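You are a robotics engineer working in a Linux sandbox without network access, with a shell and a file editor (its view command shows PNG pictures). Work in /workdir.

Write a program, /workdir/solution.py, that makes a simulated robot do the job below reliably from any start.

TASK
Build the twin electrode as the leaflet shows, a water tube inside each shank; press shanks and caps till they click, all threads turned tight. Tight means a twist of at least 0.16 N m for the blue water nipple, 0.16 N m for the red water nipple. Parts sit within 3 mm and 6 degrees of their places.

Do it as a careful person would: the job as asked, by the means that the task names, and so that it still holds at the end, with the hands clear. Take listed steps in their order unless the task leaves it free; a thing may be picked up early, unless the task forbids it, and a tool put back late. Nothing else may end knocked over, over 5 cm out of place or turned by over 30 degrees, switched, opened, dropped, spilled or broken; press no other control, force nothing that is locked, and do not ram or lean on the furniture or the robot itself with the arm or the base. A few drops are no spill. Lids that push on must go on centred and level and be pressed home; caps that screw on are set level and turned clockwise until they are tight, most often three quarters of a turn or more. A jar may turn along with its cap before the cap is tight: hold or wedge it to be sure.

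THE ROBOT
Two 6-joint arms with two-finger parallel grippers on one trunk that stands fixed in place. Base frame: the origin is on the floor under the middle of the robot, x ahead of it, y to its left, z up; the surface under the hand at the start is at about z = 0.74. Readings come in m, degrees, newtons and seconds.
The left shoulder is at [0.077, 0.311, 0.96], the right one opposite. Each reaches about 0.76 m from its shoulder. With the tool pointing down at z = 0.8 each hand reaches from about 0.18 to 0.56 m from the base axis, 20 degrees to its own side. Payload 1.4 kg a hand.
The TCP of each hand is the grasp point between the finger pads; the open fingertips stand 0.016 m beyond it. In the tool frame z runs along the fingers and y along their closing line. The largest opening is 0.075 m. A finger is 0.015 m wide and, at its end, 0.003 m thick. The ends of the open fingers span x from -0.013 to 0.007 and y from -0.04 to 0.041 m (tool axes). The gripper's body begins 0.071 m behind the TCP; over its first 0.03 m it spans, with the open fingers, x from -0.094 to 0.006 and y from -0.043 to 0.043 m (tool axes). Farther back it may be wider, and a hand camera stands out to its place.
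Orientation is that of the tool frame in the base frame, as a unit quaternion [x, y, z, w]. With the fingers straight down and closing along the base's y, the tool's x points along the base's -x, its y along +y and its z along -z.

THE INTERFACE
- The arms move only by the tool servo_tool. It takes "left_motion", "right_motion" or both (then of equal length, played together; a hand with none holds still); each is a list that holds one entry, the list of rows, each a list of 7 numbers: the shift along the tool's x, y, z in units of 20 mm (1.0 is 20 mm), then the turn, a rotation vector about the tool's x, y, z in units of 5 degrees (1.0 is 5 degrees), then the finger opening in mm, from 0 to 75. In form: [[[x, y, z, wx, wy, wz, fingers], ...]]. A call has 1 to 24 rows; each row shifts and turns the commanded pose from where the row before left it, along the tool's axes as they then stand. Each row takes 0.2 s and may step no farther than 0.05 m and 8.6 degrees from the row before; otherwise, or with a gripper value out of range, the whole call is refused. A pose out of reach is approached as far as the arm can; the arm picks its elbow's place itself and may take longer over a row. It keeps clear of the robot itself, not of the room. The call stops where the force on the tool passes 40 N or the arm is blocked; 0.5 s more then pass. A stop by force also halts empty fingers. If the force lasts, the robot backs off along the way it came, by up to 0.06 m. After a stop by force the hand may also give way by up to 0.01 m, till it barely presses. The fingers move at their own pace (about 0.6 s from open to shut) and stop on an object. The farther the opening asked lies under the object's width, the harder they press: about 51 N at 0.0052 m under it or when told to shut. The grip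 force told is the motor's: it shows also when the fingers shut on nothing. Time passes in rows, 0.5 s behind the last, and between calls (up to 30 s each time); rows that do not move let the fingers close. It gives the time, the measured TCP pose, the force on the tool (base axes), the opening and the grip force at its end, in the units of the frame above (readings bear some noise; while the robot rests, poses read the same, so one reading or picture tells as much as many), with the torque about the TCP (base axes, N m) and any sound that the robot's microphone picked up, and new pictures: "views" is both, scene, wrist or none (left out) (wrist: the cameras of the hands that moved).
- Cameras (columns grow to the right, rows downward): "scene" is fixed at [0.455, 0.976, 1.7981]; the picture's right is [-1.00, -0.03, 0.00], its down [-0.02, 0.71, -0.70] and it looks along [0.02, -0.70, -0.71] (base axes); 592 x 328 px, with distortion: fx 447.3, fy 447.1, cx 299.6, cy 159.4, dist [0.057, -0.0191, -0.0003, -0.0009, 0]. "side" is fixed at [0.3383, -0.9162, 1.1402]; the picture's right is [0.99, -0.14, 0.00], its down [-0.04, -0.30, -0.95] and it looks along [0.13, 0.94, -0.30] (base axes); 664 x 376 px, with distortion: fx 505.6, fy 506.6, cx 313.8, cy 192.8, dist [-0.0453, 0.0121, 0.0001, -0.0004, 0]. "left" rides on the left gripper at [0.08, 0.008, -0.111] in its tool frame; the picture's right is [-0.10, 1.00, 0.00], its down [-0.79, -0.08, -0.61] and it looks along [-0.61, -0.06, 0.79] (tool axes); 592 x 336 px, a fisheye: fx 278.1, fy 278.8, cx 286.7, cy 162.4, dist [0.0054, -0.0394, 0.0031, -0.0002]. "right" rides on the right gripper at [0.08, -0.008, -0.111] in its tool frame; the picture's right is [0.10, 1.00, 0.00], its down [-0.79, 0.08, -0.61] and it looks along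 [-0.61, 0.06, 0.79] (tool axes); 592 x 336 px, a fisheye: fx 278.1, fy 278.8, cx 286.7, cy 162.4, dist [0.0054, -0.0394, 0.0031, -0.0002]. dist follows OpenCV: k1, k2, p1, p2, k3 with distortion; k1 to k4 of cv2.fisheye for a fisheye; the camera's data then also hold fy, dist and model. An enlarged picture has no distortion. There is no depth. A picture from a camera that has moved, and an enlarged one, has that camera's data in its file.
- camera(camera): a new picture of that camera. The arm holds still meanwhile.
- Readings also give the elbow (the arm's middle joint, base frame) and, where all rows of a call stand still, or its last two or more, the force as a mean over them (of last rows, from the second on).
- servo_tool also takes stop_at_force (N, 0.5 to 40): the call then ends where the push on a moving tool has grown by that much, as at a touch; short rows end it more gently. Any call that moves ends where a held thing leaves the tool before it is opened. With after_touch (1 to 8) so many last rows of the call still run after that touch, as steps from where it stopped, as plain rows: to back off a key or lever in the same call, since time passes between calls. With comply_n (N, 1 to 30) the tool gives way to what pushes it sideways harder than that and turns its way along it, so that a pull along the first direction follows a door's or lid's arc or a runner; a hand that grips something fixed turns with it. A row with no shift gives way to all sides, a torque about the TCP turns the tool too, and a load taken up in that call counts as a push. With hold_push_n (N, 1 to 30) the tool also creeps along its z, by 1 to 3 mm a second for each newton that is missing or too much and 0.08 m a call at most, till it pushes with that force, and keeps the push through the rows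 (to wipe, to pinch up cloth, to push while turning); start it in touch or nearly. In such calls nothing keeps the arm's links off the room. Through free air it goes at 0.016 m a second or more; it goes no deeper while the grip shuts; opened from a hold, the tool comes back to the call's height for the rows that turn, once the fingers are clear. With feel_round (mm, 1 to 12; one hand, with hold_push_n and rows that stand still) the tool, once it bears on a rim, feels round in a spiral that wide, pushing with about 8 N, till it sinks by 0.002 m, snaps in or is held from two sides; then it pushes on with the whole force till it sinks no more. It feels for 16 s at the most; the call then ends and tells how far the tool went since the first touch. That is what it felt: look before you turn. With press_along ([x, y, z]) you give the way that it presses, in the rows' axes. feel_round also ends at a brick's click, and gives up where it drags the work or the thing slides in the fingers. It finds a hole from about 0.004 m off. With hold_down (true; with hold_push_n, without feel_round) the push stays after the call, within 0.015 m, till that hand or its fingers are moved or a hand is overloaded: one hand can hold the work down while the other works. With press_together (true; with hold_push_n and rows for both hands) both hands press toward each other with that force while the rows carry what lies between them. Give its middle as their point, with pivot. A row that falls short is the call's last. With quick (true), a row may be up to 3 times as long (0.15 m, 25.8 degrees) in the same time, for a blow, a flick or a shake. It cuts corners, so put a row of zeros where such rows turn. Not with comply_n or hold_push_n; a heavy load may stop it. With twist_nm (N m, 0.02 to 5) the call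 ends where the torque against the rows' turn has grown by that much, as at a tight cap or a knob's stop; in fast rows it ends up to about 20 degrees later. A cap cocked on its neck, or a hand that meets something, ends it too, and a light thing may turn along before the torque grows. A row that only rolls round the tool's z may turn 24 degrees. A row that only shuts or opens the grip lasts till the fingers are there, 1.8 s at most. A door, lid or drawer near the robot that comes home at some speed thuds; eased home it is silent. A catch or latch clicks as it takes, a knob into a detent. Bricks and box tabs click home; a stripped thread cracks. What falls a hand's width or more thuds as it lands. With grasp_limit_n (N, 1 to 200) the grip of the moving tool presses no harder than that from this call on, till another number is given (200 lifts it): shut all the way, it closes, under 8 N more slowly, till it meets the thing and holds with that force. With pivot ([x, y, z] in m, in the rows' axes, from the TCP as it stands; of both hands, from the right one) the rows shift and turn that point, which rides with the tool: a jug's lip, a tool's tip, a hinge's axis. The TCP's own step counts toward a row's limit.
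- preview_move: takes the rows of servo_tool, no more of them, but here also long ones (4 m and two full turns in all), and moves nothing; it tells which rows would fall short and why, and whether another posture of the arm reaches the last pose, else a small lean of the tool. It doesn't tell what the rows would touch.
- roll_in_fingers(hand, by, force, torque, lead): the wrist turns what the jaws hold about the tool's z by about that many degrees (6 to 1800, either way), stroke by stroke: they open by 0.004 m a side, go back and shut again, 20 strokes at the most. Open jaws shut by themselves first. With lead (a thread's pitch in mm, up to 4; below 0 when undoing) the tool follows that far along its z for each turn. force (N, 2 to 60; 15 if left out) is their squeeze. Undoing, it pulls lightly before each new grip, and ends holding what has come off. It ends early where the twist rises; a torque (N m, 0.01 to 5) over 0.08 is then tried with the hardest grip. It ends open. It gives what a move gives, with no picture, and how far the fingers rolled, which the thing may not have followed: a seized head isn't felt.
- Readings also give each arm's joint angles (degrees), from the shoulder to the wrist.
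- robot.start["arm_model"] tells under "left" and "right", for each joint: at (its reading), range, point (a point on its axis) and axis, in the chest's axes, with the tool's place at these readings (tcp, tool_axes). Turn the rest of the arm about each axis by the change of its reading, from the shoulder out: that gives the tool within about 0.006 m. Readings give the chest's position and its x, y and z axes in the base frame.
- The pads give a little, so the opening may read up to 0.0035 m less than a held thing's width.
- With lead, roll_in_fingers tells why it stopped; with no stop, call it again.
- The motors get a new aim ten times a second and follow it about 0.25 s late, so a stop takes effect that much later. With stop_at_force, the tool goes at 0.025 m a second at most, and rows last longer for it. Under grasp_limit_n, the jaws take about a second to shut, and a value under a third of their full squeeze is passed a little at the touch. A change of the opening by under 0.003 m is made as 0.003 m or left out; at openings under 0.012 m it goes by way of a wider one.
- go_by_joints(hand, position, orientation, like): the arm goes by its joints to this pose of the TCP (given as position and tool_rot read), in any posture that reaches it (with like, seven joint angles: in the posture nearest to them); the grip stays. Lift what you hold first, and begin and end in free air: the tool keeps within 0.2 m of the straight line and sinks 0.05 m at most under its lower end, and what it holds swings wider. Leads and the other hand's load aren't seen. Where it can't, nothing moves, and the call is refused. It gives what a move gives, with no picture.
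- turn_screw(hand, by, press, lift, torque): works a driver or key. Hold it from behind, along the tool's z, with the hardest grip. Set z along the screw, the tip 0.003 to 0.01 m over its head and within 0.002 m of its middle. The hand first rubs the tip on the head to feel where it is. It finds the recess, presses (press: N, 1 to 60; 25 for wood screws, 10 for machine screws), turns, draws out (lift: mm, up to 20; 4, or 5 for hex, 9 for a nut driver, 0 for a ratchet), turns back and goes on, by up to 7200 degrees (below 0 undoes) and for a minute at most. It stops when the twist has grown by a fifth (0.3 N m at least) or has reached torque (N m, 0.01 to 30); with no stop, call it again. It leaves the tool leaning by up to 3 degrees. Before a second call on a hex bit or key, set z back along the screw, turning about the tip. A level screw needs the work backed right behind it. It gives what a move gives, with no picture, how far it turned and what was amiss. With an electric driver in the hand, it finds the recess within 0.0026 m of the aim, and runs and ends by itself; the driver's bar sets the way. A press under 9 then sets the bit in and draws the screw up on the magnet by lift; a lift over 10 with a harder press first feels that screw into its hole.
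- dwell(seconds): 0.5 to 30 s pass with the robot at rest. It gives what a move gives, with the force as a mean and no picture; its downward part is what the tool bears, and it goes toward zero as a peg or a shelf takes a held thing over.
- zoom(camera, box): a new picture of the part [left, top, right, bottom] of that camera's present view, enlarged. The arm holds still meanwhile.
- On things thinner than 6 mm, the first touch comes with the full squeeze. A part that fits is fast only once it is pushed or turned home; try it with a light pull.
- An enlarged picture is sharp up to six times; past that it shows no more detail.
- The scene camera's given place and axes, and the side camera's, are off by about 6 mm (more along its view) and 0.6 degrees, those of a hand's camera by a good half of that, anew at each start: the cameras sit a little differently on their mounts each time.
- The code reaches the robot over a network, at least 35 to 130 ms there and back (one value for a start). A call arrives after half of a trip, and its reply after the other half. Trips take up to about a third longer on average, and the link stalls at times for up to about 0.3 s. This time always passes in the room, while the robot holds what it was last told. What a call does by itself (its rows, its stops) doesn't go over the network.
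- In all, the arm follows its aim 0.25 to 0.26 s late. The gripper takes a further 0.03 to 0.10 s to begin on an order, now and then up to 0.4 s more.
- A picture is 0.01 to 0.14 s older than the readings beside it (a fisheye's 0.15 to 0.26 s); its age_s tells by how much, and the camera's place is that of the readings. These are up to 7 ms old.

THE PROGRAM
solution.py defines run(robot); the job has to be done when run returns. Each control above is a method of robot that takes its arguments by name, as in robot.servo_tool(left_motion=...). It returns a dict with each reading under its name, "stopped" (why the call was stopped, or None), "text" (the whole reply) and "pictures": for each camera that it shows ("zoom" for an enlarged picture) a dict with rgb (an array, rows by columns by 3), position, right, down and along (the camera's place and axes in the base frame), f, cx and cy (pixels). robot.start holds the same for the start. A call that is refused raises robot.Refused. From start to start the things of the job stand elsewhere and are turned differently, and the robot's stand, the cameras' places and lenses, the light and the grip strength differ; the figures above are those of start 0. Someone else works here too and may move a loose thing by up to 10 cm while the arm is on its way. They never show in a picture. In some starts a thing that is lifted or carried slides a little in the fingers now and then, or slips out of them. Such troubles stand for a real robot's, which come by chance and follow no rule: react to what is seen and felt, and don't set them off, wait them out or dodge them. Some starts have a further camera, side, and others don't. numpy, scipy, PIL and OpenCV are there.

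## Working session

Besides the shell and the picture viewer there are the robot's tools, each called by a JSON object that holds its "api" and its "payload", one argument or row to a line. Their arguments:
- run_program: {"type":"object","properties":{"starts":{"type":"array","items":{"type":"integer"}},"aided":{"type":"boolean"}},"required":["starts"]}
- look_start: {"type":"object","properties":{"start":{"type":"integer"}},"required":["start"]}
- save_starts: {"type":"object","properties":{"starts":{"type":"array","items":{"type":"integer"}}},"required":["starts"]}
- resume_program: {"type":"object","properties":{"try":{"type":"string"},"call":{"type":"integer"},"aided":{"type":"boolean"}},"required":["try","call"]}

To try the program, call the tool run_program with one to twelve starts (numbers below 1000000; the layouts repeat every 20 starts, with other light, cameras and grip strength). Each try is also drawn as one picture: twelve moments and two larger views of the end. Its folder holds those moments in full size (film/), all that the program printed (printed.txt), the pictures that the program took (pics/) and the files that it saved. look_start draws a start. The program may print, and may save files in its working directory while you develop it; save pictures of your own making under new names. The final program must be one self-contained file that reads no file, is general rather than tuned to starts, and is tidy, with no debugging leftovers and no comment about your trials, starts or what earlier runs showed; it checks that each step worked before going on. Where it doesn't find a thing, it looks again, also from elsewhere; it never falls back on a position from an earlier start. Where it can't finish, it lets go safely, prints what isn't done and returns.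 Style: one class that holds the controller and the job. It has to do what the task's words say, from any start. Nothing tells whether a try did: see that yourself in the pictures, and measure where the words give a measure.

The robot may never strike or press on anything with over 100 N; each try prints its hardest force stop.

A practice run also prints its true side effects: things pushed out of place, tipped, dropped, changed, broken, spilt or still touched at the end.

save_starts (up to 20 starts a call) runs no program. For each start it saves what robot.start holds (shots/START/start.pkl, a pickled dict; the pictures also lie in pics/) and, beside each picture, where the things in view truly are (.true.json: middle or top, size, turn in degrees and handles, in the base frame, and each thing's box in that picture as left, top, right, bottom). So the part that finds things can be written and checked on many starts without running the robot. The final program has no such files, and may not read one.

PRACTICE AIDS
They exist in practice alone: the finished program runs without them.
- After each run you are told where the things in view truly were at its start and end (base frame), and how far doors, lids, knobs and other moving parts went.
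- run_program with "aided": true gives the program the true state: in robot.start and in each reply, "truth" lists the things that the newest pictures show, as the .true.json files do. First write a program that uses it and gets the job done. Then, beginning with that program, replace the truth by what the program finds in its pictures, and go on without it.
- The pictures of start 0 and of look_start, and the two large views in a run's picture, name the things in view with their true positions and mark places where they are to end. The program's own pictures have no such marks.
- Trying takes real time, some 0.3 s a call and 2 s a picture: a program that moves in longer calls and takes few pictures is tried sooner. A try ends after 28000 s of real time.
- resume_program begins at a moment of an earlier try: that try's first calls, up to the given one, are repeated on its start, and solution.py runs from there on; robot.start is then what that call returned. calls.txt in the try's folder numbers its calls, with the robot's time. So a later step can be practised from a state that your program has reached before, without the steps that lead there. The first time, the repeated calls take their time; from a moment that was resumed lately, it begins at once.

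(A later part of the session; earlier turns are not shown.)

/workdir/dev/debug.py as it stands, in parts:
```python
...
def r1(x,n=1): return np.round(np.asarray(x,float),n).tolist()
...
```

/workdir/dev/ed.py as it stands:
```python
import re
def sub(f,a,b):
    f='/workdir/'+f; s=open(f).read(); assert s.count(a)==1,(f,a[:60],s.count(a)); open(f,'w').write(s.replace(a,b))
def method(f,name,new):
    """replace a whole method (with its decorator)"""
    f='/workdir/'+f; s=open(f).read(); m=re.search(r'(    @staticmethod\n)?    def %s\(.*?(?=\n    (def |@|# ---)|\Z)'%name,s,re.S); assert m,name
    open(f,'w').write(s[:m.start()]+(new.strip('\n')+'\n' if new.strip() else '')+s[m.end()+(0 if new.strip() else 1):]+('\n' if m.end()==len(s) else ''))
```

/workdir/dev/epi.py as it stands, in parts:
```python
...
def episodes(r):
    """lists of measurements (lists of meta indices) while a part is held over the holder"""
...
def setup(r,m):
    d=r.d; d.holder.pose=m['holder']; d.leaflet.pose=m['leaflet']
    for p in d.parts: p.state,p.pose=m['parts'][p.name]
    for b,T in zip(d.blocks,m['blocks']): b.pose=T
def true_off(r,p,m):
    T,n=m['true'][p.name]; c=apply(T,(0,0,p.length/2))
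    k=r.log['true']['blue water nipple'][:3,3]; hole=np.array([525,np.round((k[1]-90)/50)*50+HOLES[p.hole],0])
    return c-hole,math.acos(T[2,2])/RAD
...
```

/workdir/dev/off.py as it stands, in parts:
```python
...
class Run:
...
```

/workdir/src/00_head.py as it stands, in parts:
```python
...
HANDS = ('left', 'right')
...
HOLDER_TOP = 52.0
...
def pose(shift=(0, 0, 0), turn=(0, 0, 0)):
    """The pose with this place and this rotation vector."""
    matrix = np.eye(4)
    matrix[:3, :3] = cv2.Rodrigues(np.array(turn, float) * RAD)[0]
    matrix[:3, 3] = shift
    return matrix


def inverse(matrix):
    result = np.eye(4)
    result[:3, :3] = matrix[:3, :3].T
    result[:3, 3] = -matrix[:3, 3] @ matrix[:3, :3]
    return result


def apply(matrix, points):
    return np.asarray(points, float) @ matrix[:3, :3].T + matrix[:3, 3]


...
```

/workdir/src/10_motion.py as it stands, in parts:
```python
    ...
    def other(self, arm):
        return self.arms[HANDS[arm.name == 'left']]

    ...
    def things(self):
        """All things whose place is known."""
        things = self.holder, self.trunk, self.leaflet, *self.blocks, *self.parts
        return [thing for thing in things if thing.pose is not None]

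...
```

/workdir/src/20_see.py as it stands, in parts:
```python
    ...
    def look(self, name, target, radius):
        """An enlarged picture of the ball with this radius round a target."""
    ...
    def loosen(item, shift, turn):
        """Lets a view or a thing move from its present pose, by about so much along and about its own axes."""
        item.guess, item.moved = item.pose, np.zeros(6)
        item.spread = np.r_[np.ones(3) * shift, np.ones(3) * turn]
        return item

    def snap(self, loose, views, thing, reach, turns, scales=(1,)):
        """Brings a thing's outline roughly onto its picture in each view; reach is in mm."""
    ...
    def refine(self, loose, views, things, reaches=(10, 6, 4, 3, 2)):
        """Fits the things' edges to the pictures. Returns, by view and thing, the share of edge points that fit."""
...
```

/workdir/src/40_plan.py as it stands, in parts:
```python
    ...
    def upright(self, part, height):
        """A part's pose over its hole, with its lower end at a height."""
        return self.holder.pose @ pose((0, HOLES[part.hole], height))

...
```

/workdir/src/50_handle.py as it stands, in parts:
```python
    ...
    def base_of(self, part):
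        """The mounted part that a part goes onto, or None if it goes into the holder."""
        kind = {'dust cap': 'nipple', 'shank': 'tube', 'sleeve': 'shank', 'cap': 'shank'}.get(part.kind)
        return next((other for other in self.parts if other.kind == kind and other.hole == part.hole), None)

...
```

```bash
cd /workdir; cat > dev/e.py <<'E'
from ed import *
s=open('/workdir/src/20_see.py').read()
s=s.rstrip('\n')+'''

    def best_fit(self, loose, views, things, reach):
        """Fits things from where they are and after rough searches for the first. Returns the best fit's shares."""
        start, options = [(item.moved, item.pose) for item in loose], []
        for wide in (0, 1, 2.5):
            for item, state in zip(loose, start):
                item.moved, item.pose = state
            if wide:
                self.snap(loose[:1], views, things[0], reach * wide, np.arange(-2, 3) * 4 * wide)
            shares = self.refine(loose, views, things, (14, 10, 6, 4, 3, 2))[:, 0]
            merit = shares.mean() - 0.015 * np.linalg.norm(loose[0].moved[:3])
            options.append((merit, shares, [(item.moved, item.pose) for item in loose]))
            if merit > 0.85 - 0.2 * wide:
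                break
        _, shares, states = max(options, key=lambda option: option[0])
        for item, state in zip(loose, states):
            item.moved, item.pose = state
        return shares
'''
open('/workdir/src/20_see.py','w').write(s)
method('src/50_handle.py','measure','''
    def measure(self, part, cameras, reach, play=1.5):
        """Fits a part, what it goes onto and the holder to pictures from several sides. Returns how well it fits.

        play is how far the part may be to the side of where it is thought to be.
        """
        above = max(0, part.pose[2, 3] - HOLDER_TOP)
        middle = apply(part.pose, (0, 0, part.length / 4)) - (0, 0, 0.3 * above)
        return self.fit_mounted(part, [self.look(name, middle, 62 + 0.25 * above) for name in cameras], reach, play)

    def fit_mounted(self, part, views, reach, play):
        """Learns from the holder in some views where the hands truly are, and then where a part is."""
        base, spot = self.base_of(part), part.pose[:3, 3]
        tubes = [base] if base and base.kind == 'tube' else []
        fixed = [self.holder] + [other for other in self.parts if other.state == 'home' and other.kind != 'tube'
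                                 and other is not part]
        for view in views:
            if self.best_fit([self.loosen(view, 2.5, 0.7)], [view], fixed, 7)[0] > 0.5 and view.camera in HANDS:
                shift = apply(view.pose @ inverse(view.guess), spot) - spot
                self.arms[view.camera].bias += shift
                for hand in [each.hands[HANDS.index(view.camera)] for each in views]:
                    hand.pose = pose(shift) @ hand.pose
        self.read(self.reply)
        loose = [self.loosen(part, (play, play, 2), (2.5 * play, 2.5 * play, part.spin)), *views]
        loose += [self.loosen(tube, 0.5, (1, 1, 0.01)) for tube in tubes]
        return self.best_fit(loose, views, [part, *tubes, *fixed], reach)
''')
E
cd dev; python3 e.py; cat > epi2.py <<'E'
from epi import *
only=os.environ.get('ONLY','')
for run in sys.argv[1:]:
    r=Run(run); d=r.d; E=[]
    for name,ms in episodes(r):
        if only not in name: continue
        p=next(q for q in d.parts if q.name==name); in_hand=None; line=[]; t0=time.time()
        for a in d.arms.values(): a.bias=np.zeros(3)
        for idx in ms[:int(os.environ.get('N',3))]:
            m=r.metas[idx[0]]; setup(r,m); arm=d.arms[m['camera']]; k=HANDS.index(arm.name); views=[r.view(i) for i in idx]
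            raw=views[0].hands[k].pose
            if in_hand is None: in_hand=inverse(raw)@p.pose
            for v in views:
                for h,hand in zip(HANDS,v.hands): hand.pose=pose(d.arms[h].bias)@hand.pose
                if v.camera in HANDS: v.pose=pose(d.arms[v.camera].bias)@v.pose
            def read(rep): p.pose=pose(arm.bias)@raw@in_hand
            d.read=read; read(0)
            sh=d.fit_mounted(p,views,8 if idx is ms[0] else 3,1.5); in_hand=inverse(pose(arm.bias)@raw)@p.pose
            t,tl=true_off(r,p,r.metas[idx[-1]]); c=apply(inverse(d.upright(p,0)),apply(p.pose,(0,0,p.length/2))); old=apply(inverse(d.upright(p,0)),apply(m['fit'][1][p.name],(0,0,p.length/2)))
            line.append('%s(%s) %s mv%.1f'%(r1(c-t),r1(np.linalg.norm((old-t)[:2])),r1(sh*100,0),np.linalg.norm(p.moved[:3]))); E.append(c-t)
        print(run[-6:],r.metas[ms[0][0]]['n'],name[:18].ljust(18),' | '.join(line).replace('.0,',',').replace('.0]',']').replace(', ',','),'%.1fs'%(time.time()-t0),flush=True)
E
export OMP_NUM_THREADS=1; (python3 epi2.py 023_start0 023_start4 > /tmp/a.txt &  python3 epi2.py 023_start3 023_start5 > /tmp/b.txt; wait); cat /tmp/a.txt /tmp/b.txt
```

```text
start0 108 blue water nipple  [0.6,-0.5,-0.3](0.8) [98,95] mv0.9 | [0.6,0.2,-0.4](0.6) [98,93] mv0.2 | [-0,0.2,-0.5](0.2) [97,92] mv0.0 0.8s
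start0 234 red water nipple   [-0.3,-0,0.4](0.3) [91,94] mv3.7 | [0.4,0.1,-0.1](0.4) [93,92] mv0.2 | [0.2,-0.5,-0](0.6) [91,96] mv0.2 0.6s
start0 385 blue dust cap      [0.4,-0,0.1](0.4) [94,100] mv1.5 | [-0.4,-0.2,0.5](0.4) [95,96] mv0.1 | [0.1,0,0](0.1) [95,100] mv0.0 0.9s
start0 419 red dust cap       [-0.1,-0.4,0.2](0.4) [96,95] mv2.0 | [0,0,-0.1](0.0) [96,87] mv0.3 | [0,-0.2,0.4](0.2) [96,89] mv0.1 0.7s
start0 458 long water tube    [-0.2,0.3,0.8](0.4) [93,86] mv0.9 | [0.6,0.1,1.2](0.6) [85,100] mv0.3 | [0.5,-0.3,1.1](0.6) [86,98] mv0.1 1.1s
start0 493 short water tube   [0.5,0.3,0.2](0.6) [84,91] mv1.3 | [0.5,0,0.3](0.5) [99,92] mv0.7 | [0.4,0.1,0.4](0.4) [99,91] mv0.1 1.2s
start0 539 long shank         [-0.6,-0.7,0.9](1.0) [61,78] mv1.8 | [-0.6,-0.8,1](1.0) [60,80] mv0.2 | [-0.4,-0.7,0.8](0.8) [60,85] mv0.1 2.3s
start0 600 short shank        [-0.2,0.1,0.7](0.2) [74,79] mv4.5 | [-0.4,-0.1,1.1](0.4) [73,78] mv0.2 | [-0.3,0,0.7](0.3) [73,76] mv0.0 2.5s
start0 666 long shank's sleev [0.2,-0.1,0.8](0.2) [98,65] mv5.5 | [0.2,-0.3,-0.2](0.3) [99,74] mv1.0 | [-0.3,-0.6,0.5](0.7) [97,62] mv0.3 2.4s
start0 699 short shank's slee [0.4,0.2,-0.1](0.5) [85,71] mv4.6 | [0.5,0.1,-0.6](0.5) [84,84] mv0.0 | [0.6,0.4,-0.1](0.7) [88,83] mv0.2 2.7s
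start0 734 long shank's weldi [0.2,-0.3,-0.4](0.4) [97,95] mv3.6 | [-0.5,-0.4,-0.1](0.6) [98,90] mv3.0 | [0.1,-0.1,0.1](0.1) [95,93] mv0.7 1.7s
start0 838 short shank's weld [0.1,-0.6,0.6](8.3) [81,88] mv3.4 | [-0.1,-0.5,-0.1](0.5) [81,92] mv0.2 | [0.3,-0.3,0.3](0.4) [81,92] mv0.1 2.9s
start4 127 blue water nipple  [-0.4,-0.2,-0.5](0.4) [98,94] mv1.3 | [0.6,-0,-0.2](0.6) [100,93] mv0.4 | [-0.3,-0,-0](0.3) [99,93] mv0.3 0.7s
start4 262 red water nipple   [0.6,-0,-0.3](0.6) [97,96] mv5.4 | [0.3,0.5,0.2](0.6) [94,96] mv0.3 | [-0.3,0.5,-0.1](0.6) [96,97] mv0.2 0.9s
start3 73 blue water nipple  [-0.2,0.1,-0.5](0.2) [89,92] mv4.5 | [-0.2,-0.2,-0.2](0.3) [99,88] mv2.1 | [-0.4,-0.1,-0.2](0.4) [96,90] mv0.1 1.4s
start3 233 red water nipple   [-0.4,0.4,0.3](0.5) [96,90] mv4.4 | [0.1,0.1,-0.1](0.1) [96,88] mv0.4 | [0.1,0,0.1](0.1) [98,93] mv0.3 0.8s
start3 386 blue dust cap      [0.5,0.4,-0.1](0.6) [85,100] mv0.4 | [-0,0.3,0](0.3) [86,100] mv0.1 | [0.3,0,0](0.3) [86,100] mv0.1 1.3s
start3 428 red dust cap       [0.6,-0.2,0.5](0.7) [94,100] mv2.3 | [0.3,0.2,-0.3](0.3) [93,95] mv0.1 | [0.3,-0,0.4](0.3) [94,100] mv0.1 1.0s
start3 532 long water tube    [-0.3,-0.3,1.3](0.4) [95,89] mv3.1 | [0.3,0.3,1.3](0.4) [87,96] mv0.2 | [-0.4,0.1,1.8](0.4) [97,85] mv0.2 1.1s
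start3 606 short water tube   [-0.2,0.1,0.7](0.2) [86,89] mv2.7 | [0,0.4,-0.5](0.4) [99,96] mv0.6 | [-0,0.1,0.4](0.1) [99,92] mv0.1 1.5s
start3 664 long shank         [0.8,0.1,1.2](0.8) [73,80] mv2.8 | [0.4,0.2,1.5](0.5) [74,80] mv2.6 | [0.3,0.9,1.6](0.9) [72,83] mv1.0 1.5s
start3 738 short shank        [-0,-0.2,1](0.2) [76,72] mv3.3 | [0,0.1,1](0.1) [82,72] mv0.2 | [-0.2,0.4,1.1](0.4) [83,70] mv0.0 2.6s
start3 798 long shank's sleev [0.1,-0.6,1.1](0.6) [100,89] mv0.8 | [0.4,0.3,-0](0.5) [99,89] mv0.4 | [-0.1,-0.2,-0.2](0.2) [99,84] mv0.1 2.3s
start3 829 short shank's slee [0,0.2,0.5](0.2) [87,80] mv5.6 | [0.2,-0.4,0.4](0.4) [74,72] mv0.6 | [-0.4,-0.2,-0.1](0.4) [69,70] mv0.2 3.6s
start3 893 long shank's weldi [0.3,0.3,0.5](0.4) [95,100] mv2.5 | [0.5,0.3,-0.5](0.6) [87,97] mv0.9 | [-0.3,0.2,0.2](0.4) [90,100] mv0.6 1.5s
start3 1080 long shank's weldi [-0.1,0.2,1](0.2) [97,100] mv2.7 | [0.3,0.4,-0.6](0.4) [70,100] mv1.5 | [-0,0.6,0.8](0.6) [92,100] mv1.3 2.0s
start3 1199 long shank's weldi [-0.8,0.7,1](1.1) [95,96] mv1.8 | [0.5,1.4,0.6](1.5) [80,100] mv0.8 | [0,1.3,0.5](1.3) [76,100] mv1.6 2.0s
start3 1310 long shank's weldi [-0.3,0.7,1](0.7) [93,88] mv2.7 | [-0.2,0.9,-0.6](1.0) [77,70] mv0.6 | [-0.9,0.3,1.2](0.9) [57,100] mv1.7 2.9s
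start3 1419 long shank's weldi [-0.3,1,0.8](1.1) [97,74] mv0.3 | [0.6,0.4,-0.5](0.7) [97,77] mv2.6 | [0.6,-0.1,-0.7](0.6) [99,42] mv0.3 3.4s
start3 1525 long shank's weldi [-0.8,1,1](1.3) [94,100] mv2.5 | [0.6,1.4,-0.3](1.6) [76,97] mv1.3 | [0.6,1.1,0.1](1.3) [71,89] mv0.3 2.2s
start3 1636 long shank's weldi [-1.1,0.5,0.9](1.2) [100,75] mv0.6 | [-0.4,0.1,-0.3](0.4) [94,98] mv1.2 | [-0.5,-0.2,0.6](0.6) [100,100] mv0.3 1.6s
start5 69 blue water nipple  [0.4,-0.5,-0.3](0.6) [92,94] mv0.6 | [0.5,0.5,-1](0.7) [87,96] mv0.7 | [0,-0.2,0.2](0.2) [91,88] mv1.5 0.9s
start5 474 red water nipple   [0.2,-0.1,-0.3](0.2) [97,91] mv0.6 | [0.5,-0.1,0.4](0.5) [97,90] mv0.9 | [-0.1,0.3,0.2](0.4) [99,94] mv0.3 1.0s
start5 612 blue dust cap      [0.4,-0.2,-0.4](0.5) [88,92] mv2.0 | [-0.1,-0.1,0](0.1) [87,97] mv0.1 | [-0.1,-0.1,0.1](0.2) [89,100] mv0.1 1.2s
start5 667 red dust cap       [-0.3,0,0.2](0.3) [94,100] mv1.7 | [0.6,0.2,-0.1](0.6) [95,91] mv0.1 | [0.1,-0,0.2](0.1) [90,100] mv0.1 1.6s
start5 700 long water tube    [0.3,-0,1.3](0.3) [90,91] mv3.0 | [-0.3,-0.3,0.4](0.4) [87,93] mv0.2 | [0.5,-0.1,0.8](0.5) [87,93] mv0.0 1.6s
start5 746 short water tube   [0.4,0.4,0.7](0.5) [79,91] mv3.2 | [0.1,0.2,1.5](0.2) [82,98] mv0.2 | [0.3,0,1](0.3) [80,99] mv0.0 1.4s
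start5 790 long shank         [0,0.2,0.8](0.2) [83,85] mv3.9 | [-0.3,1.1,0.7](1.1) [84,82] mv2.4 | [-0.6,0.9,1](1.1) [84,78] mv0.7 1.7s
start5 880 short shank        [-0.4,-0.3,0.6](0.5) [77,68] mv2.1 | [-0.2,0,0.8](0.2) [71,74] mv0.2 | [-0.2,0.2,1.2](0.3) [70,73] mv0.2 2.5s
start5 938 long shank's sleev [0.6,0,0.7](0.6) [92,80] mv1.2 | [0,0.5,0](0.5) [89,80] mv0.5 | [0.1,0.3,-0.1](0.4) [82,80] mv0.1 2.6s
start5 973 short shank's slee [-0.4,-0.5,0.3](0.7) [83,68] mv4.1 | [0.4,0.5,0.4](0.7) [84,64] mv0.4 | [0.2,0.1,0.3](0.2) [90,77] mv0.0 3.8s
start5 1008 long shank's weldi [-0.2,-0.5,0.7](0.5) [92,98] mv1.8 | [-0.3,-0.1,1](0.3) [84,94] mv0.4 | [0.4,-0.3,0.9](0.5) [86,95] mv0.2 2.5s
```

```bash
cd /workdir/dev; export OMP_NUM_THREADS=1; python3 - <<'E'
from off import *
r=Run('023_start3')
last=None
for m in r.metas:
    p=m['parts']['long water tube'][1]; q=m['parts']['short water tube'][1]; s=str(None if p is None else r1(p[:3,3],0))+str(None if q is None else r1(q[:3,3],0))+str([None if b is None else r1(b[:2,3],0) for b in m['blocks']])
    if s!=last and m['n']<530: print(m['n'],m['camera'],s)
    last=s
E
NOGUESS=1 python3 pv.py 023_start3 372 452:470
```

```text
3 scene NoneNone[None, None]
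47 scene None[492.0, 432.0, 4.0][[497.0, 434.0], None]
48 scene None[492.0, 432.0, 4.0][[497.0, 434.0], [638.0, -74.0]]
49 scene None[638.0, -75.0, 4.0][[497.0, 434.0], [638.0, -74.0]]
50 scene None[492.0, 431.0, 4.0][[497.0, 434.0], [638.0, -74.0]]
59 left [636.0, -74.0, 3.0][492.0, 431.0, 4.0][[497.0, 434.0], [637.0, -74.0]]
375 left [636.0, -74.0, 3.0][492.0, 431.0, 4.0][[492.0, 436.0], [637.0, -74.0]]
456 right None[638.0, -76.0, 3.0][[492.0, 436.0], [637.0, -76.0]]
459 right None[634.0, -78.0, 2.0][[492.0, 436.0], [637.0, -78.0]]
462 right None[634.0, -75.0, 3.0][[492.0, 436.0], [637.0, -78.0]]
472 left None[643.0, -79.0, 4.0][[492.0, 436.0], [637.0, -78.0]]
476 right [638.0, -74.0, 4.0][492.0, 431.0, 4.0][[492.0, 436.0], [637.0, -78.0]]
479 right None[638.0, -77.0, 2.0][[492.0, 436.0], [637.0, -78.0]]
482 right None[638.0, -77.0, 2.0][[492.0, 436.0], [636.0, -77.0]]
489 right [633.0, -75.0, 3.0][492.0, 431.0, 4.0][[492.0, 436.0], [636.0, -77.0]]
492 left [638.0, -74.0, 4.0][628.0, -82.0, 3.0][[492.0, 436.0], [636.0, -77.0]]
495 right None[646.0, -74.0, 6.0][[492.0, 436.0], [636.0, -77.0]]
505 left None[641.0, -74.0, 4.0][[492.0, 436.0], [636.0, -77.0]]
516 scene [494.0, 436.0, 4.0][641.0, -74.0, 4.0][[494.0, 436.0], [636.0, -77.0]]
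522 left [494.0, 436.0, 3.0][641.0, -74.0, 4.0][[494.0, 436.0], [636.0, -77.0]]
```

View /workdir/dev/t.png

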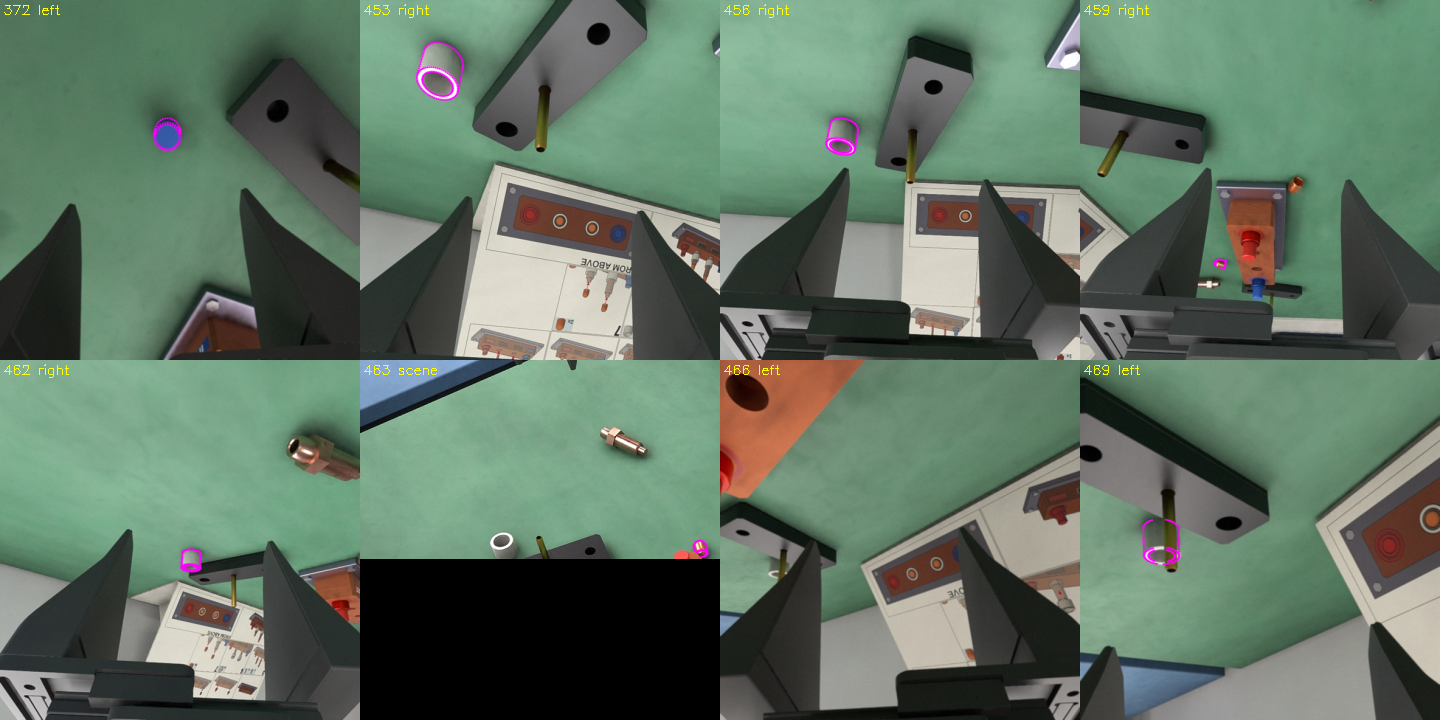

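```bash
cd /workdir; ls; wc -l src/*.py dev/*.py; cat src/00_head.py src/05_shapes.py
```

```text
dev
pics
runs
shots
solution.py
src
start0
   151 src/00_head.py
   110 src/05_shapes.py
   258 src/10_motion.py
   225 src/20_see.py
   152 src/25_calibrate.py
   144 src/30_find.py
   185 src/35_locate.py
   193 src/40_plan.py
   240 src/50_handle.py
   118 src/60_job.py
     3 src/90_run.py
    67 dev/base_exp.py
     8 dev/build.py
    14 dev/cal1.py
    30 dev/cal2.py
    36 dev/cal3.py
     7 dev/cal3f.py
     8 dev/calls.py
    38 dev/col.py
    29 dev/common.py
    11 dev/data.py
   128 dev/debug.py
    31 dev/det.py
    15 dev/drift.py
    50 dev/e.py
     7 dev/ed.py
    33 dev/epi.py
    21 dev/epi2.py
    48 dev/fing.py
    19 dev/fric.py
    15 dev/fric2.py
    30 dev/gauge.py
    34 dev/gauge2.py
    34 dev/hand.py
    22 dev/hgeo.py
    19 dev/hgeo2.py
    18 dev/hgeo3.py
    14 dev/holder0.py
    31 dev/idn.py
    21 dev/kin0.py
    25 dev/lay.py
    12 dev/lay2.py
     3 dev/m.py
    39 dev/off.py
    53 dev/pgeo.py
    22 dev/pv.py
    22 dev/recal.py
    22 dev/sag.py
    18 dev/sag2.py
    18 dev/sgeo.py
    15 dev/sheet.py
     9 dev/show.py
    12 dev/show2.py
    15 dev/t1.py
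     9 dev/t3.py
     6 dev/t4.py
    11 dev/t5.py
    21 dev/t6.py
    12 dev/t7.py
    24 dev/tail_data.py
    19 dev/tail_fine.py
     6 dev/tail_run.py
    18 dev/tail_x.py
    10 dev/tile.py
    15 dev/top.py
   100 dev/vis1.py
  3153 total
"""Builds the twin electrode with two soft arms, guided by their cameras.

Lengths are in mm and angles in degrees. The world frame is the base frame, moved up to the table top.
A pose is a 4 x 4 matrix. A part's frame has its origin in the middle of its lower end and z along its axis.
"""
import itertools
import math
import re
from types import SimpleNamespace as Record

import cv2
import numpy as np
from scipy.optimize import least_squares
from scipy.spatial import ConvexHull
from scipy.spatial.transform import Rotation

RAD = math.pi / 180
TABLE = np.array([0.0, 0.0, 740.0])
HANDS = ('left', 'right')

# The arm: for each joint its place in the frame of the joint before, and its axis.
SHOULDERS = {'left': (60, 300, 220), 'right': (60, -300, 220)}
JOINTS = (((0, 0, 0), 2), ((20, 0, 0), 1), ((0, 0, 264), 1), ((-60, 0, 245), 1), ((0, 0, 74), 0), ((0, 0, 0), 2))
TCP = np.array([44.0, 0.0, 166.3])
LOWEST = np.array([-120, -60, 24, -83, -83, -113])
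HIGHEST = np.array([120, 110, 168, 83, 83, 113])
STIFFNESS = np.array([75, 75, 80, 14, 14, 14]) * 1000 * RAD     # N mm per degree
SHAKE = np.array([0.6, 1, -1, 1, 1, 1])       # a way to shake the joints that moves the TCP little

TILTS = (-58, -50, -42, -34, -20, -10, 0, 10, 18, 26, 34, 42, 48, 53, 57, 63, 70, 80, 90)      # of a grip, to a part's axis
PAD = 2.5               # how far the middle of the finger pads lies beside the TCP
APPROACH = 40.0         # the straight way along the fingers, to a part and away from it

# The holder, in its own frame: x away from the robot, y toward the blue end.
HOLDER_TOP = 52.0
HOLES = {'blue': 90.0, 'long': 33.0, 'short': -33.0, 'red': -90.0}

# Each colour as a few shades: mean and spread of log(R/G), log(B/G) and log(G), taken relative to the green table.
SHADES = {
    'table': (((0.02, 0.01, -0.1), (0.05, 0.04, 0.3)), ((0.04, 0.01, -0.6), (0.07, 0.05, 0.35))),
    'red': (((1.25, 0.02, -0.85), (0.35, 0.11, 0.45)), ((1.75, -0.3, -1.65), (0.35, 0.18, 0.4))),
    'blue': (((-0.35, 0.73, -0.75), (0.2, 0.18, 0.4)), ((-0.05, 0.7, -0.2), (0.12, 0.14, 0.3))),
    'brass': (((0.5, -0.45, -0.4), (0.12, 0.18, 0.75)), ((0.27, -0.57, -0.6), (0.11, 0.2, 0.35)),
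              ((0.75, -0.85, -0.5), (0.13, 0.3, 0.35))),
    'copper': (((0.58, 0.06, -0.3), (0.09, 0.05, 0.4)), ((0.3, -0.08, -0.6), (0.15, 0.07, 0.3)),
               ((0.4, 0.13, 0.3), (0.09, 0.05, 0.25)), ((0.85, -0.08, -1.1), (0.25, 0.1, 0.6))),
    'bronze': (((0.8, -0.25, -0.2), (0.09, 0.08, 0.25)), ((0.7, -0.35, -0.7), (0.25, 0.12, 0.3)),
               ((0.52, -0.06, 0.1), (0.16, 0.11, 0.35))),
    'white': (((0.34, 0.18, 0.2), (0.05, 0.04, 0.35)), ((0.23, 0.09, -0.4), (0.07, 0.05, 0.5))),
    'black': (((0.36, 0.25, -0.9), (0.05, 0.05, 0.35)), ((0.1, 0.08, -1.5), (0.17, 0.11, 0.45)),
              ((0.32, 0.2, -0.3), (0.05, 0.04, 0.4))),
}


def pose(shift=(0, 0, 0), turn=(0, 0, 0)):
    """The pose with this place and this rotation vector."""
    matrix = np.eye(4)
    matrix[:3, :3] = cv2.Rodrigues(np.array(turn, float) * RAD)[0]
    matrix[:3, 3] = shift
    return matrix


def inverse(matrix):
    result = np.eye(4)
    result[:3, :3] = matrix[:3, :3].T
    result[:3, 3] = -matrix[:3, 3] @ matrix[:3, :3]
    return result


def apply(matrix, points):
    return np.asarray(points, float) @ matrix[:3, :3].T + matrix[:3, 3]


def turn_of(matrix):
    return Rotation.from_matrix(matrix[:3, :3]).as_rotvec() / RAD


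def about(point, shift=(0, 0, 0), turn=(0, 0, 0)):
    """The motion that turns about a point and then shifts."""
    return pose(np.add(point, shift), turn) @ pose(np.negative(point))


def leaning(place, heading, tilt):
    """The tool pose whose fingers point down, swung by tilt toward heading, with the camera underneath."""
    return pose(place, (0, 0, heading)) @ pose(turn=(0, 180 - tilt, 0))


def euler(axes, *angles):
    """The rotations about some moving axes for all combinations of their angles, as poses."""
    turns = Rotation.from_euler(axes, list(itertools.product(*angles)), degrees=True).as_matrix()
    poses = np.tile(np.eye(4), (len(turns), 1, 1))
    poses[:, :3, :3] = turns
    return poses


def bearing(vector):
    return math.atan2(vector[1], vector[0]) / RAD


def unit(vector):
    return vector / (np.linalg.norm(vector, axis=-1, keepdims=True) + 1e-12)


def ring(radius, z, y=0.0, sides=32):
    angle = np.arange(sides) * 2 * np.pi / sides
    return np.c_[radius * np.cos(angle), y + radius * np.sin(angle), np.full(sides, z)]


def turned(*profile, sides=32):
    """The corners of a convex body of revolution, from (height, radius) pairs."""
    return np.vstack([ring(radius, z, sides=sides) for z, radius in profile])


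def box(xs, ys, zs, chamfer=0.0):
    cut = np.array([chamfer, -chamfer])
    return np.array([*itertools.product(xs + cut, ys, zs), *itertools.product(xs, ys + cut, zs)], float)


def solid(pieces, marks=(), spacing=2.0):
    """A shape made of convex (colour, corners) pieces, with their planes and with points along all edges.

    marks are (closed line, normal) pairs: rims of holes and borders of labels on the faces.
    """
    planes, lines = [], []
    for index, (_, corners) in enumerate(pieces):
        hull = ConvexHull(corners)
        planes.append(np.unique(hull.equations.round(5), axis=0))
        normal = hull.equations[:, :3]
        for face, corner in zip(*np.nonzero(hull.neighbors > np.arange(len(normal))[:, None])):
            other = hull.neighbors[face, corner]
            cosine = normal[face] @ normal[other]
            if cosine < 0.9999:
                ends = corners[np.delete(hull.simplices[face], corner)]
                lines.append([*ends[0], *ends[1], *normal[face], *normal[other], cosine < 0.72, index])
    for loop, normal in marks:
        lines += [[*a, *b, *normal, *normal, True, -1] for a, b in zip(loop, np.roll(loop, 1, axis=0))]
    lines = np.array(lines, float)
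    counts = np.ceil(np.linalg.norm(lines[:, 3:6] - lines[:, :3], axis=1) / spacing).astype(int)
    share = np.concatenate([(np.arange(count) + 0.5) / count for count in counts])[:, None]
    lines = np.repeat(lines, counts, axis=0)
    points = lines[:, :3] * (1 - share) + lines[:, 3:6] * share
    corners = np.vstack([corners for _, corners in pieces])
    centre = (corners.min(0) + corners.max(0)) / 2
    skin = np.vstack([corners, points])
    skin = skin[np.unique(np.round(skin / (2 * spacing)), axis=0, return_index=True)[1]]
    return Record(pieces=pieces, planes=np.vstack(planes), starts=np.cumsum([0] + [len(p) for p in planes[:-1]]),
                  points=points, tangents=unit(lines[:, 3:6] - lines[:, :3]), normals=lines[:, 6:12].reshape(-1, 2, 3),
                  crease=lines[:, 12] > 0, piece=lines[:, 13].astype(int), sharp=np.ones(len(points), bool), skin=skin,
                  spare=0.0, centre=centre, radius=np.linalg.norm(corners - centre, axis=1).max())


class TwinElectrode:
    """The controller of both arms and the job that they do."""

    # ------------------------------------------------------------------ what is known beforehand

    def __init__(self, robot):
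        self.robot = robot
        self.cameras = {name: Record(name=name, lens=picture, mount=self.given_pose(picture), error=np.zeros(6),
                                     tcps=[])
                        for name, picture in robot.start['pictures'].items()}
        self.arms = {name: Record(name=name, offsets=np.zeros(6), sag=np.zeros(6), bias=np.zeros(3), opening=75.0,
                                  load=None) for name in HANDS}
        self.popped = False
        self.read(robot.start)
        for arm in self.arms.values():
            arm.aim = arm.reading
            camera = self.cameras[arm.name]
            camera.mount = inverse(arm.reading) @ camera.mount
        self.hand_shapes = {}
        self.holder = Record(name='holder', shape=self.holder_shape(), pose=None)
        trunk = [('dark', box((0, 162), (-425, 425), (45, 125))), ('dark', box((0, 112), (-355, 355), (125, 400)))]
        self.trunk = Record(name='trunk', shape=solid(trunk, spacing=10), pose=pose())
        sheet = np.array([(x + back, y, z) for x, z in ((0, 0), (151, 260)) for y in (-212, 212) for back in (0, 3)], float)
        stand = np.array([(x, y, z) for x, z in ((5, 0), (125, 205), (198, 0)) for y in (-203, 203)], float)
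        self.leaflet = Record(name='leaflet', shape=solid([('paper', sheet), ('paper', stand)], spacing=5), pose=None)
        self.leaflet.shape.sharp = self.leaflet.shape.piece == 0
        block = solid([('black', box((-25, 25), (-75, 75), (0, 21), 4))], spacing=3)
        self.blocks = [Record(name='block', kind='block', model='block', shape=block, colour='black', area=7500,
                              width=30, length=60, spin=5, tilts=(0,), pose=None, state='loose', support=0.0) for _ in range(2)]
        self.parts = self.part_list()
        self.sightings, self.finds = [], []
        self.ground, self.unseen = np.zeros((0, 3)), np.zeros(0)

    @staticmethod
    def holder_shape():
        up, front = (0, 0, 1), (-1, 0, 0)
        marks = [(ring(6.3 if abs(y) > 50 else 9.0, HOLDER_TOP, y), up) for y in HOLES.values()]
        marks += [(ring(radius, HOLDER_TOP, HOLES['blue']), up) for radius in (14.2, 18.0)]
        marks += [(np.array([(-30, y - 18, 30.7), (-30, y + 18, 30.7), (-30, y + 18, 44.7), (-30, y - 18, 44.7)]),
                   front) for y in HOLES.values()]
        pieces = [('orange', box((-30, 30), (-115, 115), (12, HOLDER_TOP), 4)),
                  ('steel', box((-45, 45), (-139, 139), (0, 12)))]
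        pieces += [('steel', turned((12, 6.2), (17, 6.2), sides=12) + (x, y, 0)) for x in (-34, 34) for y in (-128, 128)]
        shape = solid(pieces, marks, spacing=3)
        shape.sharp = shape.piece < 2
        return shape

    @staticmethod
    def part_list():
        """The twelve loose parts in the leaflet's order.

        tilts: the ways it is laid out on the table; fallen: the further ways it may land if it slips from the fingers.
        width and hold: diameter and height of the place to grip. depth: how far the TCP stays before that place.
        gates, rest and seat: the heights of its lower end where it has to pass into or over something, where it
        comes to rest by itself, and at home. spin: how far its turn about its own axis is fitted.
        """
        def add(name, kind, pieces, bores=(), spin=0.01, weight=0.0, fallen=(), **facts):
            length = max(corners[:, 2].max() for _, corners in pieces)
            shape = solid(pieces, [(ring(radius, length * end), (0, 0, 2 * end - 1)) for end, radius in bores])
            parts.append(Record(name=name, kind=kind, hole=name.split()[0], shape=shape, length=length, spin=spin,
                                model=kind if kind in ('sleeve', 'cap') else name, colour=pieces[len(pieces) // 2][0],
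                                area=length * facts['width'], weight=weight, fallen=fallen, pose=None, state='loose',
                                support=0.0, moves=0, **facts))

        parts, sizes = [], (('long', 98), ('short', 74))
        for colour in ('blue', 'red'):
            add(f'{colour} water nipple', 'nipple',
                [('brass', turned((0, 4.9), (2.2, 5.6), (10, 5.6))), (colour, turned((10, 12.6), (24, 12.6))),
                 ('brass', turned((24, 5.2), (38.3, 5.2), (40, 4.1)))],
                tilts=(90, 117, 55), width=26, hold=19, depth=10, gates=(52,), rest=48, seat=42)
        for colour in ('blue', 'red'):
            add(f'{colour} dust cap', 'dust cap', [(colour, turned((0, 9), (19, 9), (20, 8)))], [(0, 5.2)],
                tilts=(0,), fallen=(90, 180), width=18, hold=14, depth=8, gates=(82,), rest=78, seat=66)
        for size, length in sizes:
            add(f'{size} water tube', 'tube', [('brass', turned((0, 4), (length - 4, 4)))],
                tilts=(), fallen=(90,), width=8, hold=length - 20, depth=4, gates=(36,), rest=20, seat=20)
        for size, length in sizes:
            nut = apply(pose(turn=(0, 0, 30)), turned((14, 14.4), (26, 14.4), sides=6))
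            add(f'{size} shank', 'shank',
                [('copper', turned((0, 7.3), (1, 8.2), (14, 8.8))), ('copper', nut),
                 ('copper', turned((26, 10), (length - 12, 10), (length - 10, 8))),
                 ('copper', turned((length - 10, 5.4), (length, 5.4)))], spin=6, weight=length / 50,
                tilts=(93,), width=20, hold=46, depth=6, gates=(length + 16, 52), rest=39.5, seat=38)
        for size, length in sizes:
            add(f'{size} shank\'s sleeve', 'sleeve', [('white', turned((0, 14), (24, 14)))], [(0, 10.4), (1, 10.4)],
                tilts=(0,), fallen=(90,), width=28, hold=16, depth=8, gates=(length + 28,), rest=64, seat=64)
        for size, length in sizes:
            add(f'{size} shank\'s welding cap', 'cap',
                [('bronze', turned((0, 8), (13.5, 8), (16, 7.1), (18, 5.6), (20, 3)))], [(0, 6.5), (1, 3.1)],
                tilts=(90,), fallen=(0,), width=16, hold=10, depth=10, gates=(length + 38,), rest=length + 36,
                seat=length + 28)
        return parts

    def hand_shape(self, opening):
        """The gripper with its camera, in the tool frame."""
        opening = round(opening)
        if opening not in self.hand_shapes:
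            # Cuts across a finger: z, then its span in x, then its span in y beyond half the opening.
            cuts = ((16, (-6, 5.7), (0, 2.8)), (-12, (-28.2, 6.6), (0, 7)), (-33, (-46, 6.6), (1.6, 15.7)),
                    (-56, (-92, 6.6), (2, 25)), (-66, (-92, 6.6), (2, 25)))
            pieces = [np.array([(x, side * (opening / 2 + y), z) for z, xs, ys in pair for x in xs for y in ys])
                      for pair in zip(cuts, cuts[1:]) for side in (-1, 1)]
            pieces += [box((-100, 9), (-49, 49), (-90, -58)), turned((-200, 36), (-88, 36), sides=8) + (-44, 0, 0),
                       box((-15, 66), (-14, 14), (-132, -112)), box((74, 99), (-20, 20), (-134, -108))]
            shape = solid([('dark', corners) for corners in pieces], spacing=3)
            shape.sharp = (shape.points[:, 2] > -32) & (np.abs(shape.points[:, 2] + 12) > 0.1)
            shape.spare = np.clip(shape.skin[:, 2], 0, 6)
            self.hand_shapes[opening] = shape
        return self.hand_shapes[opening]
```

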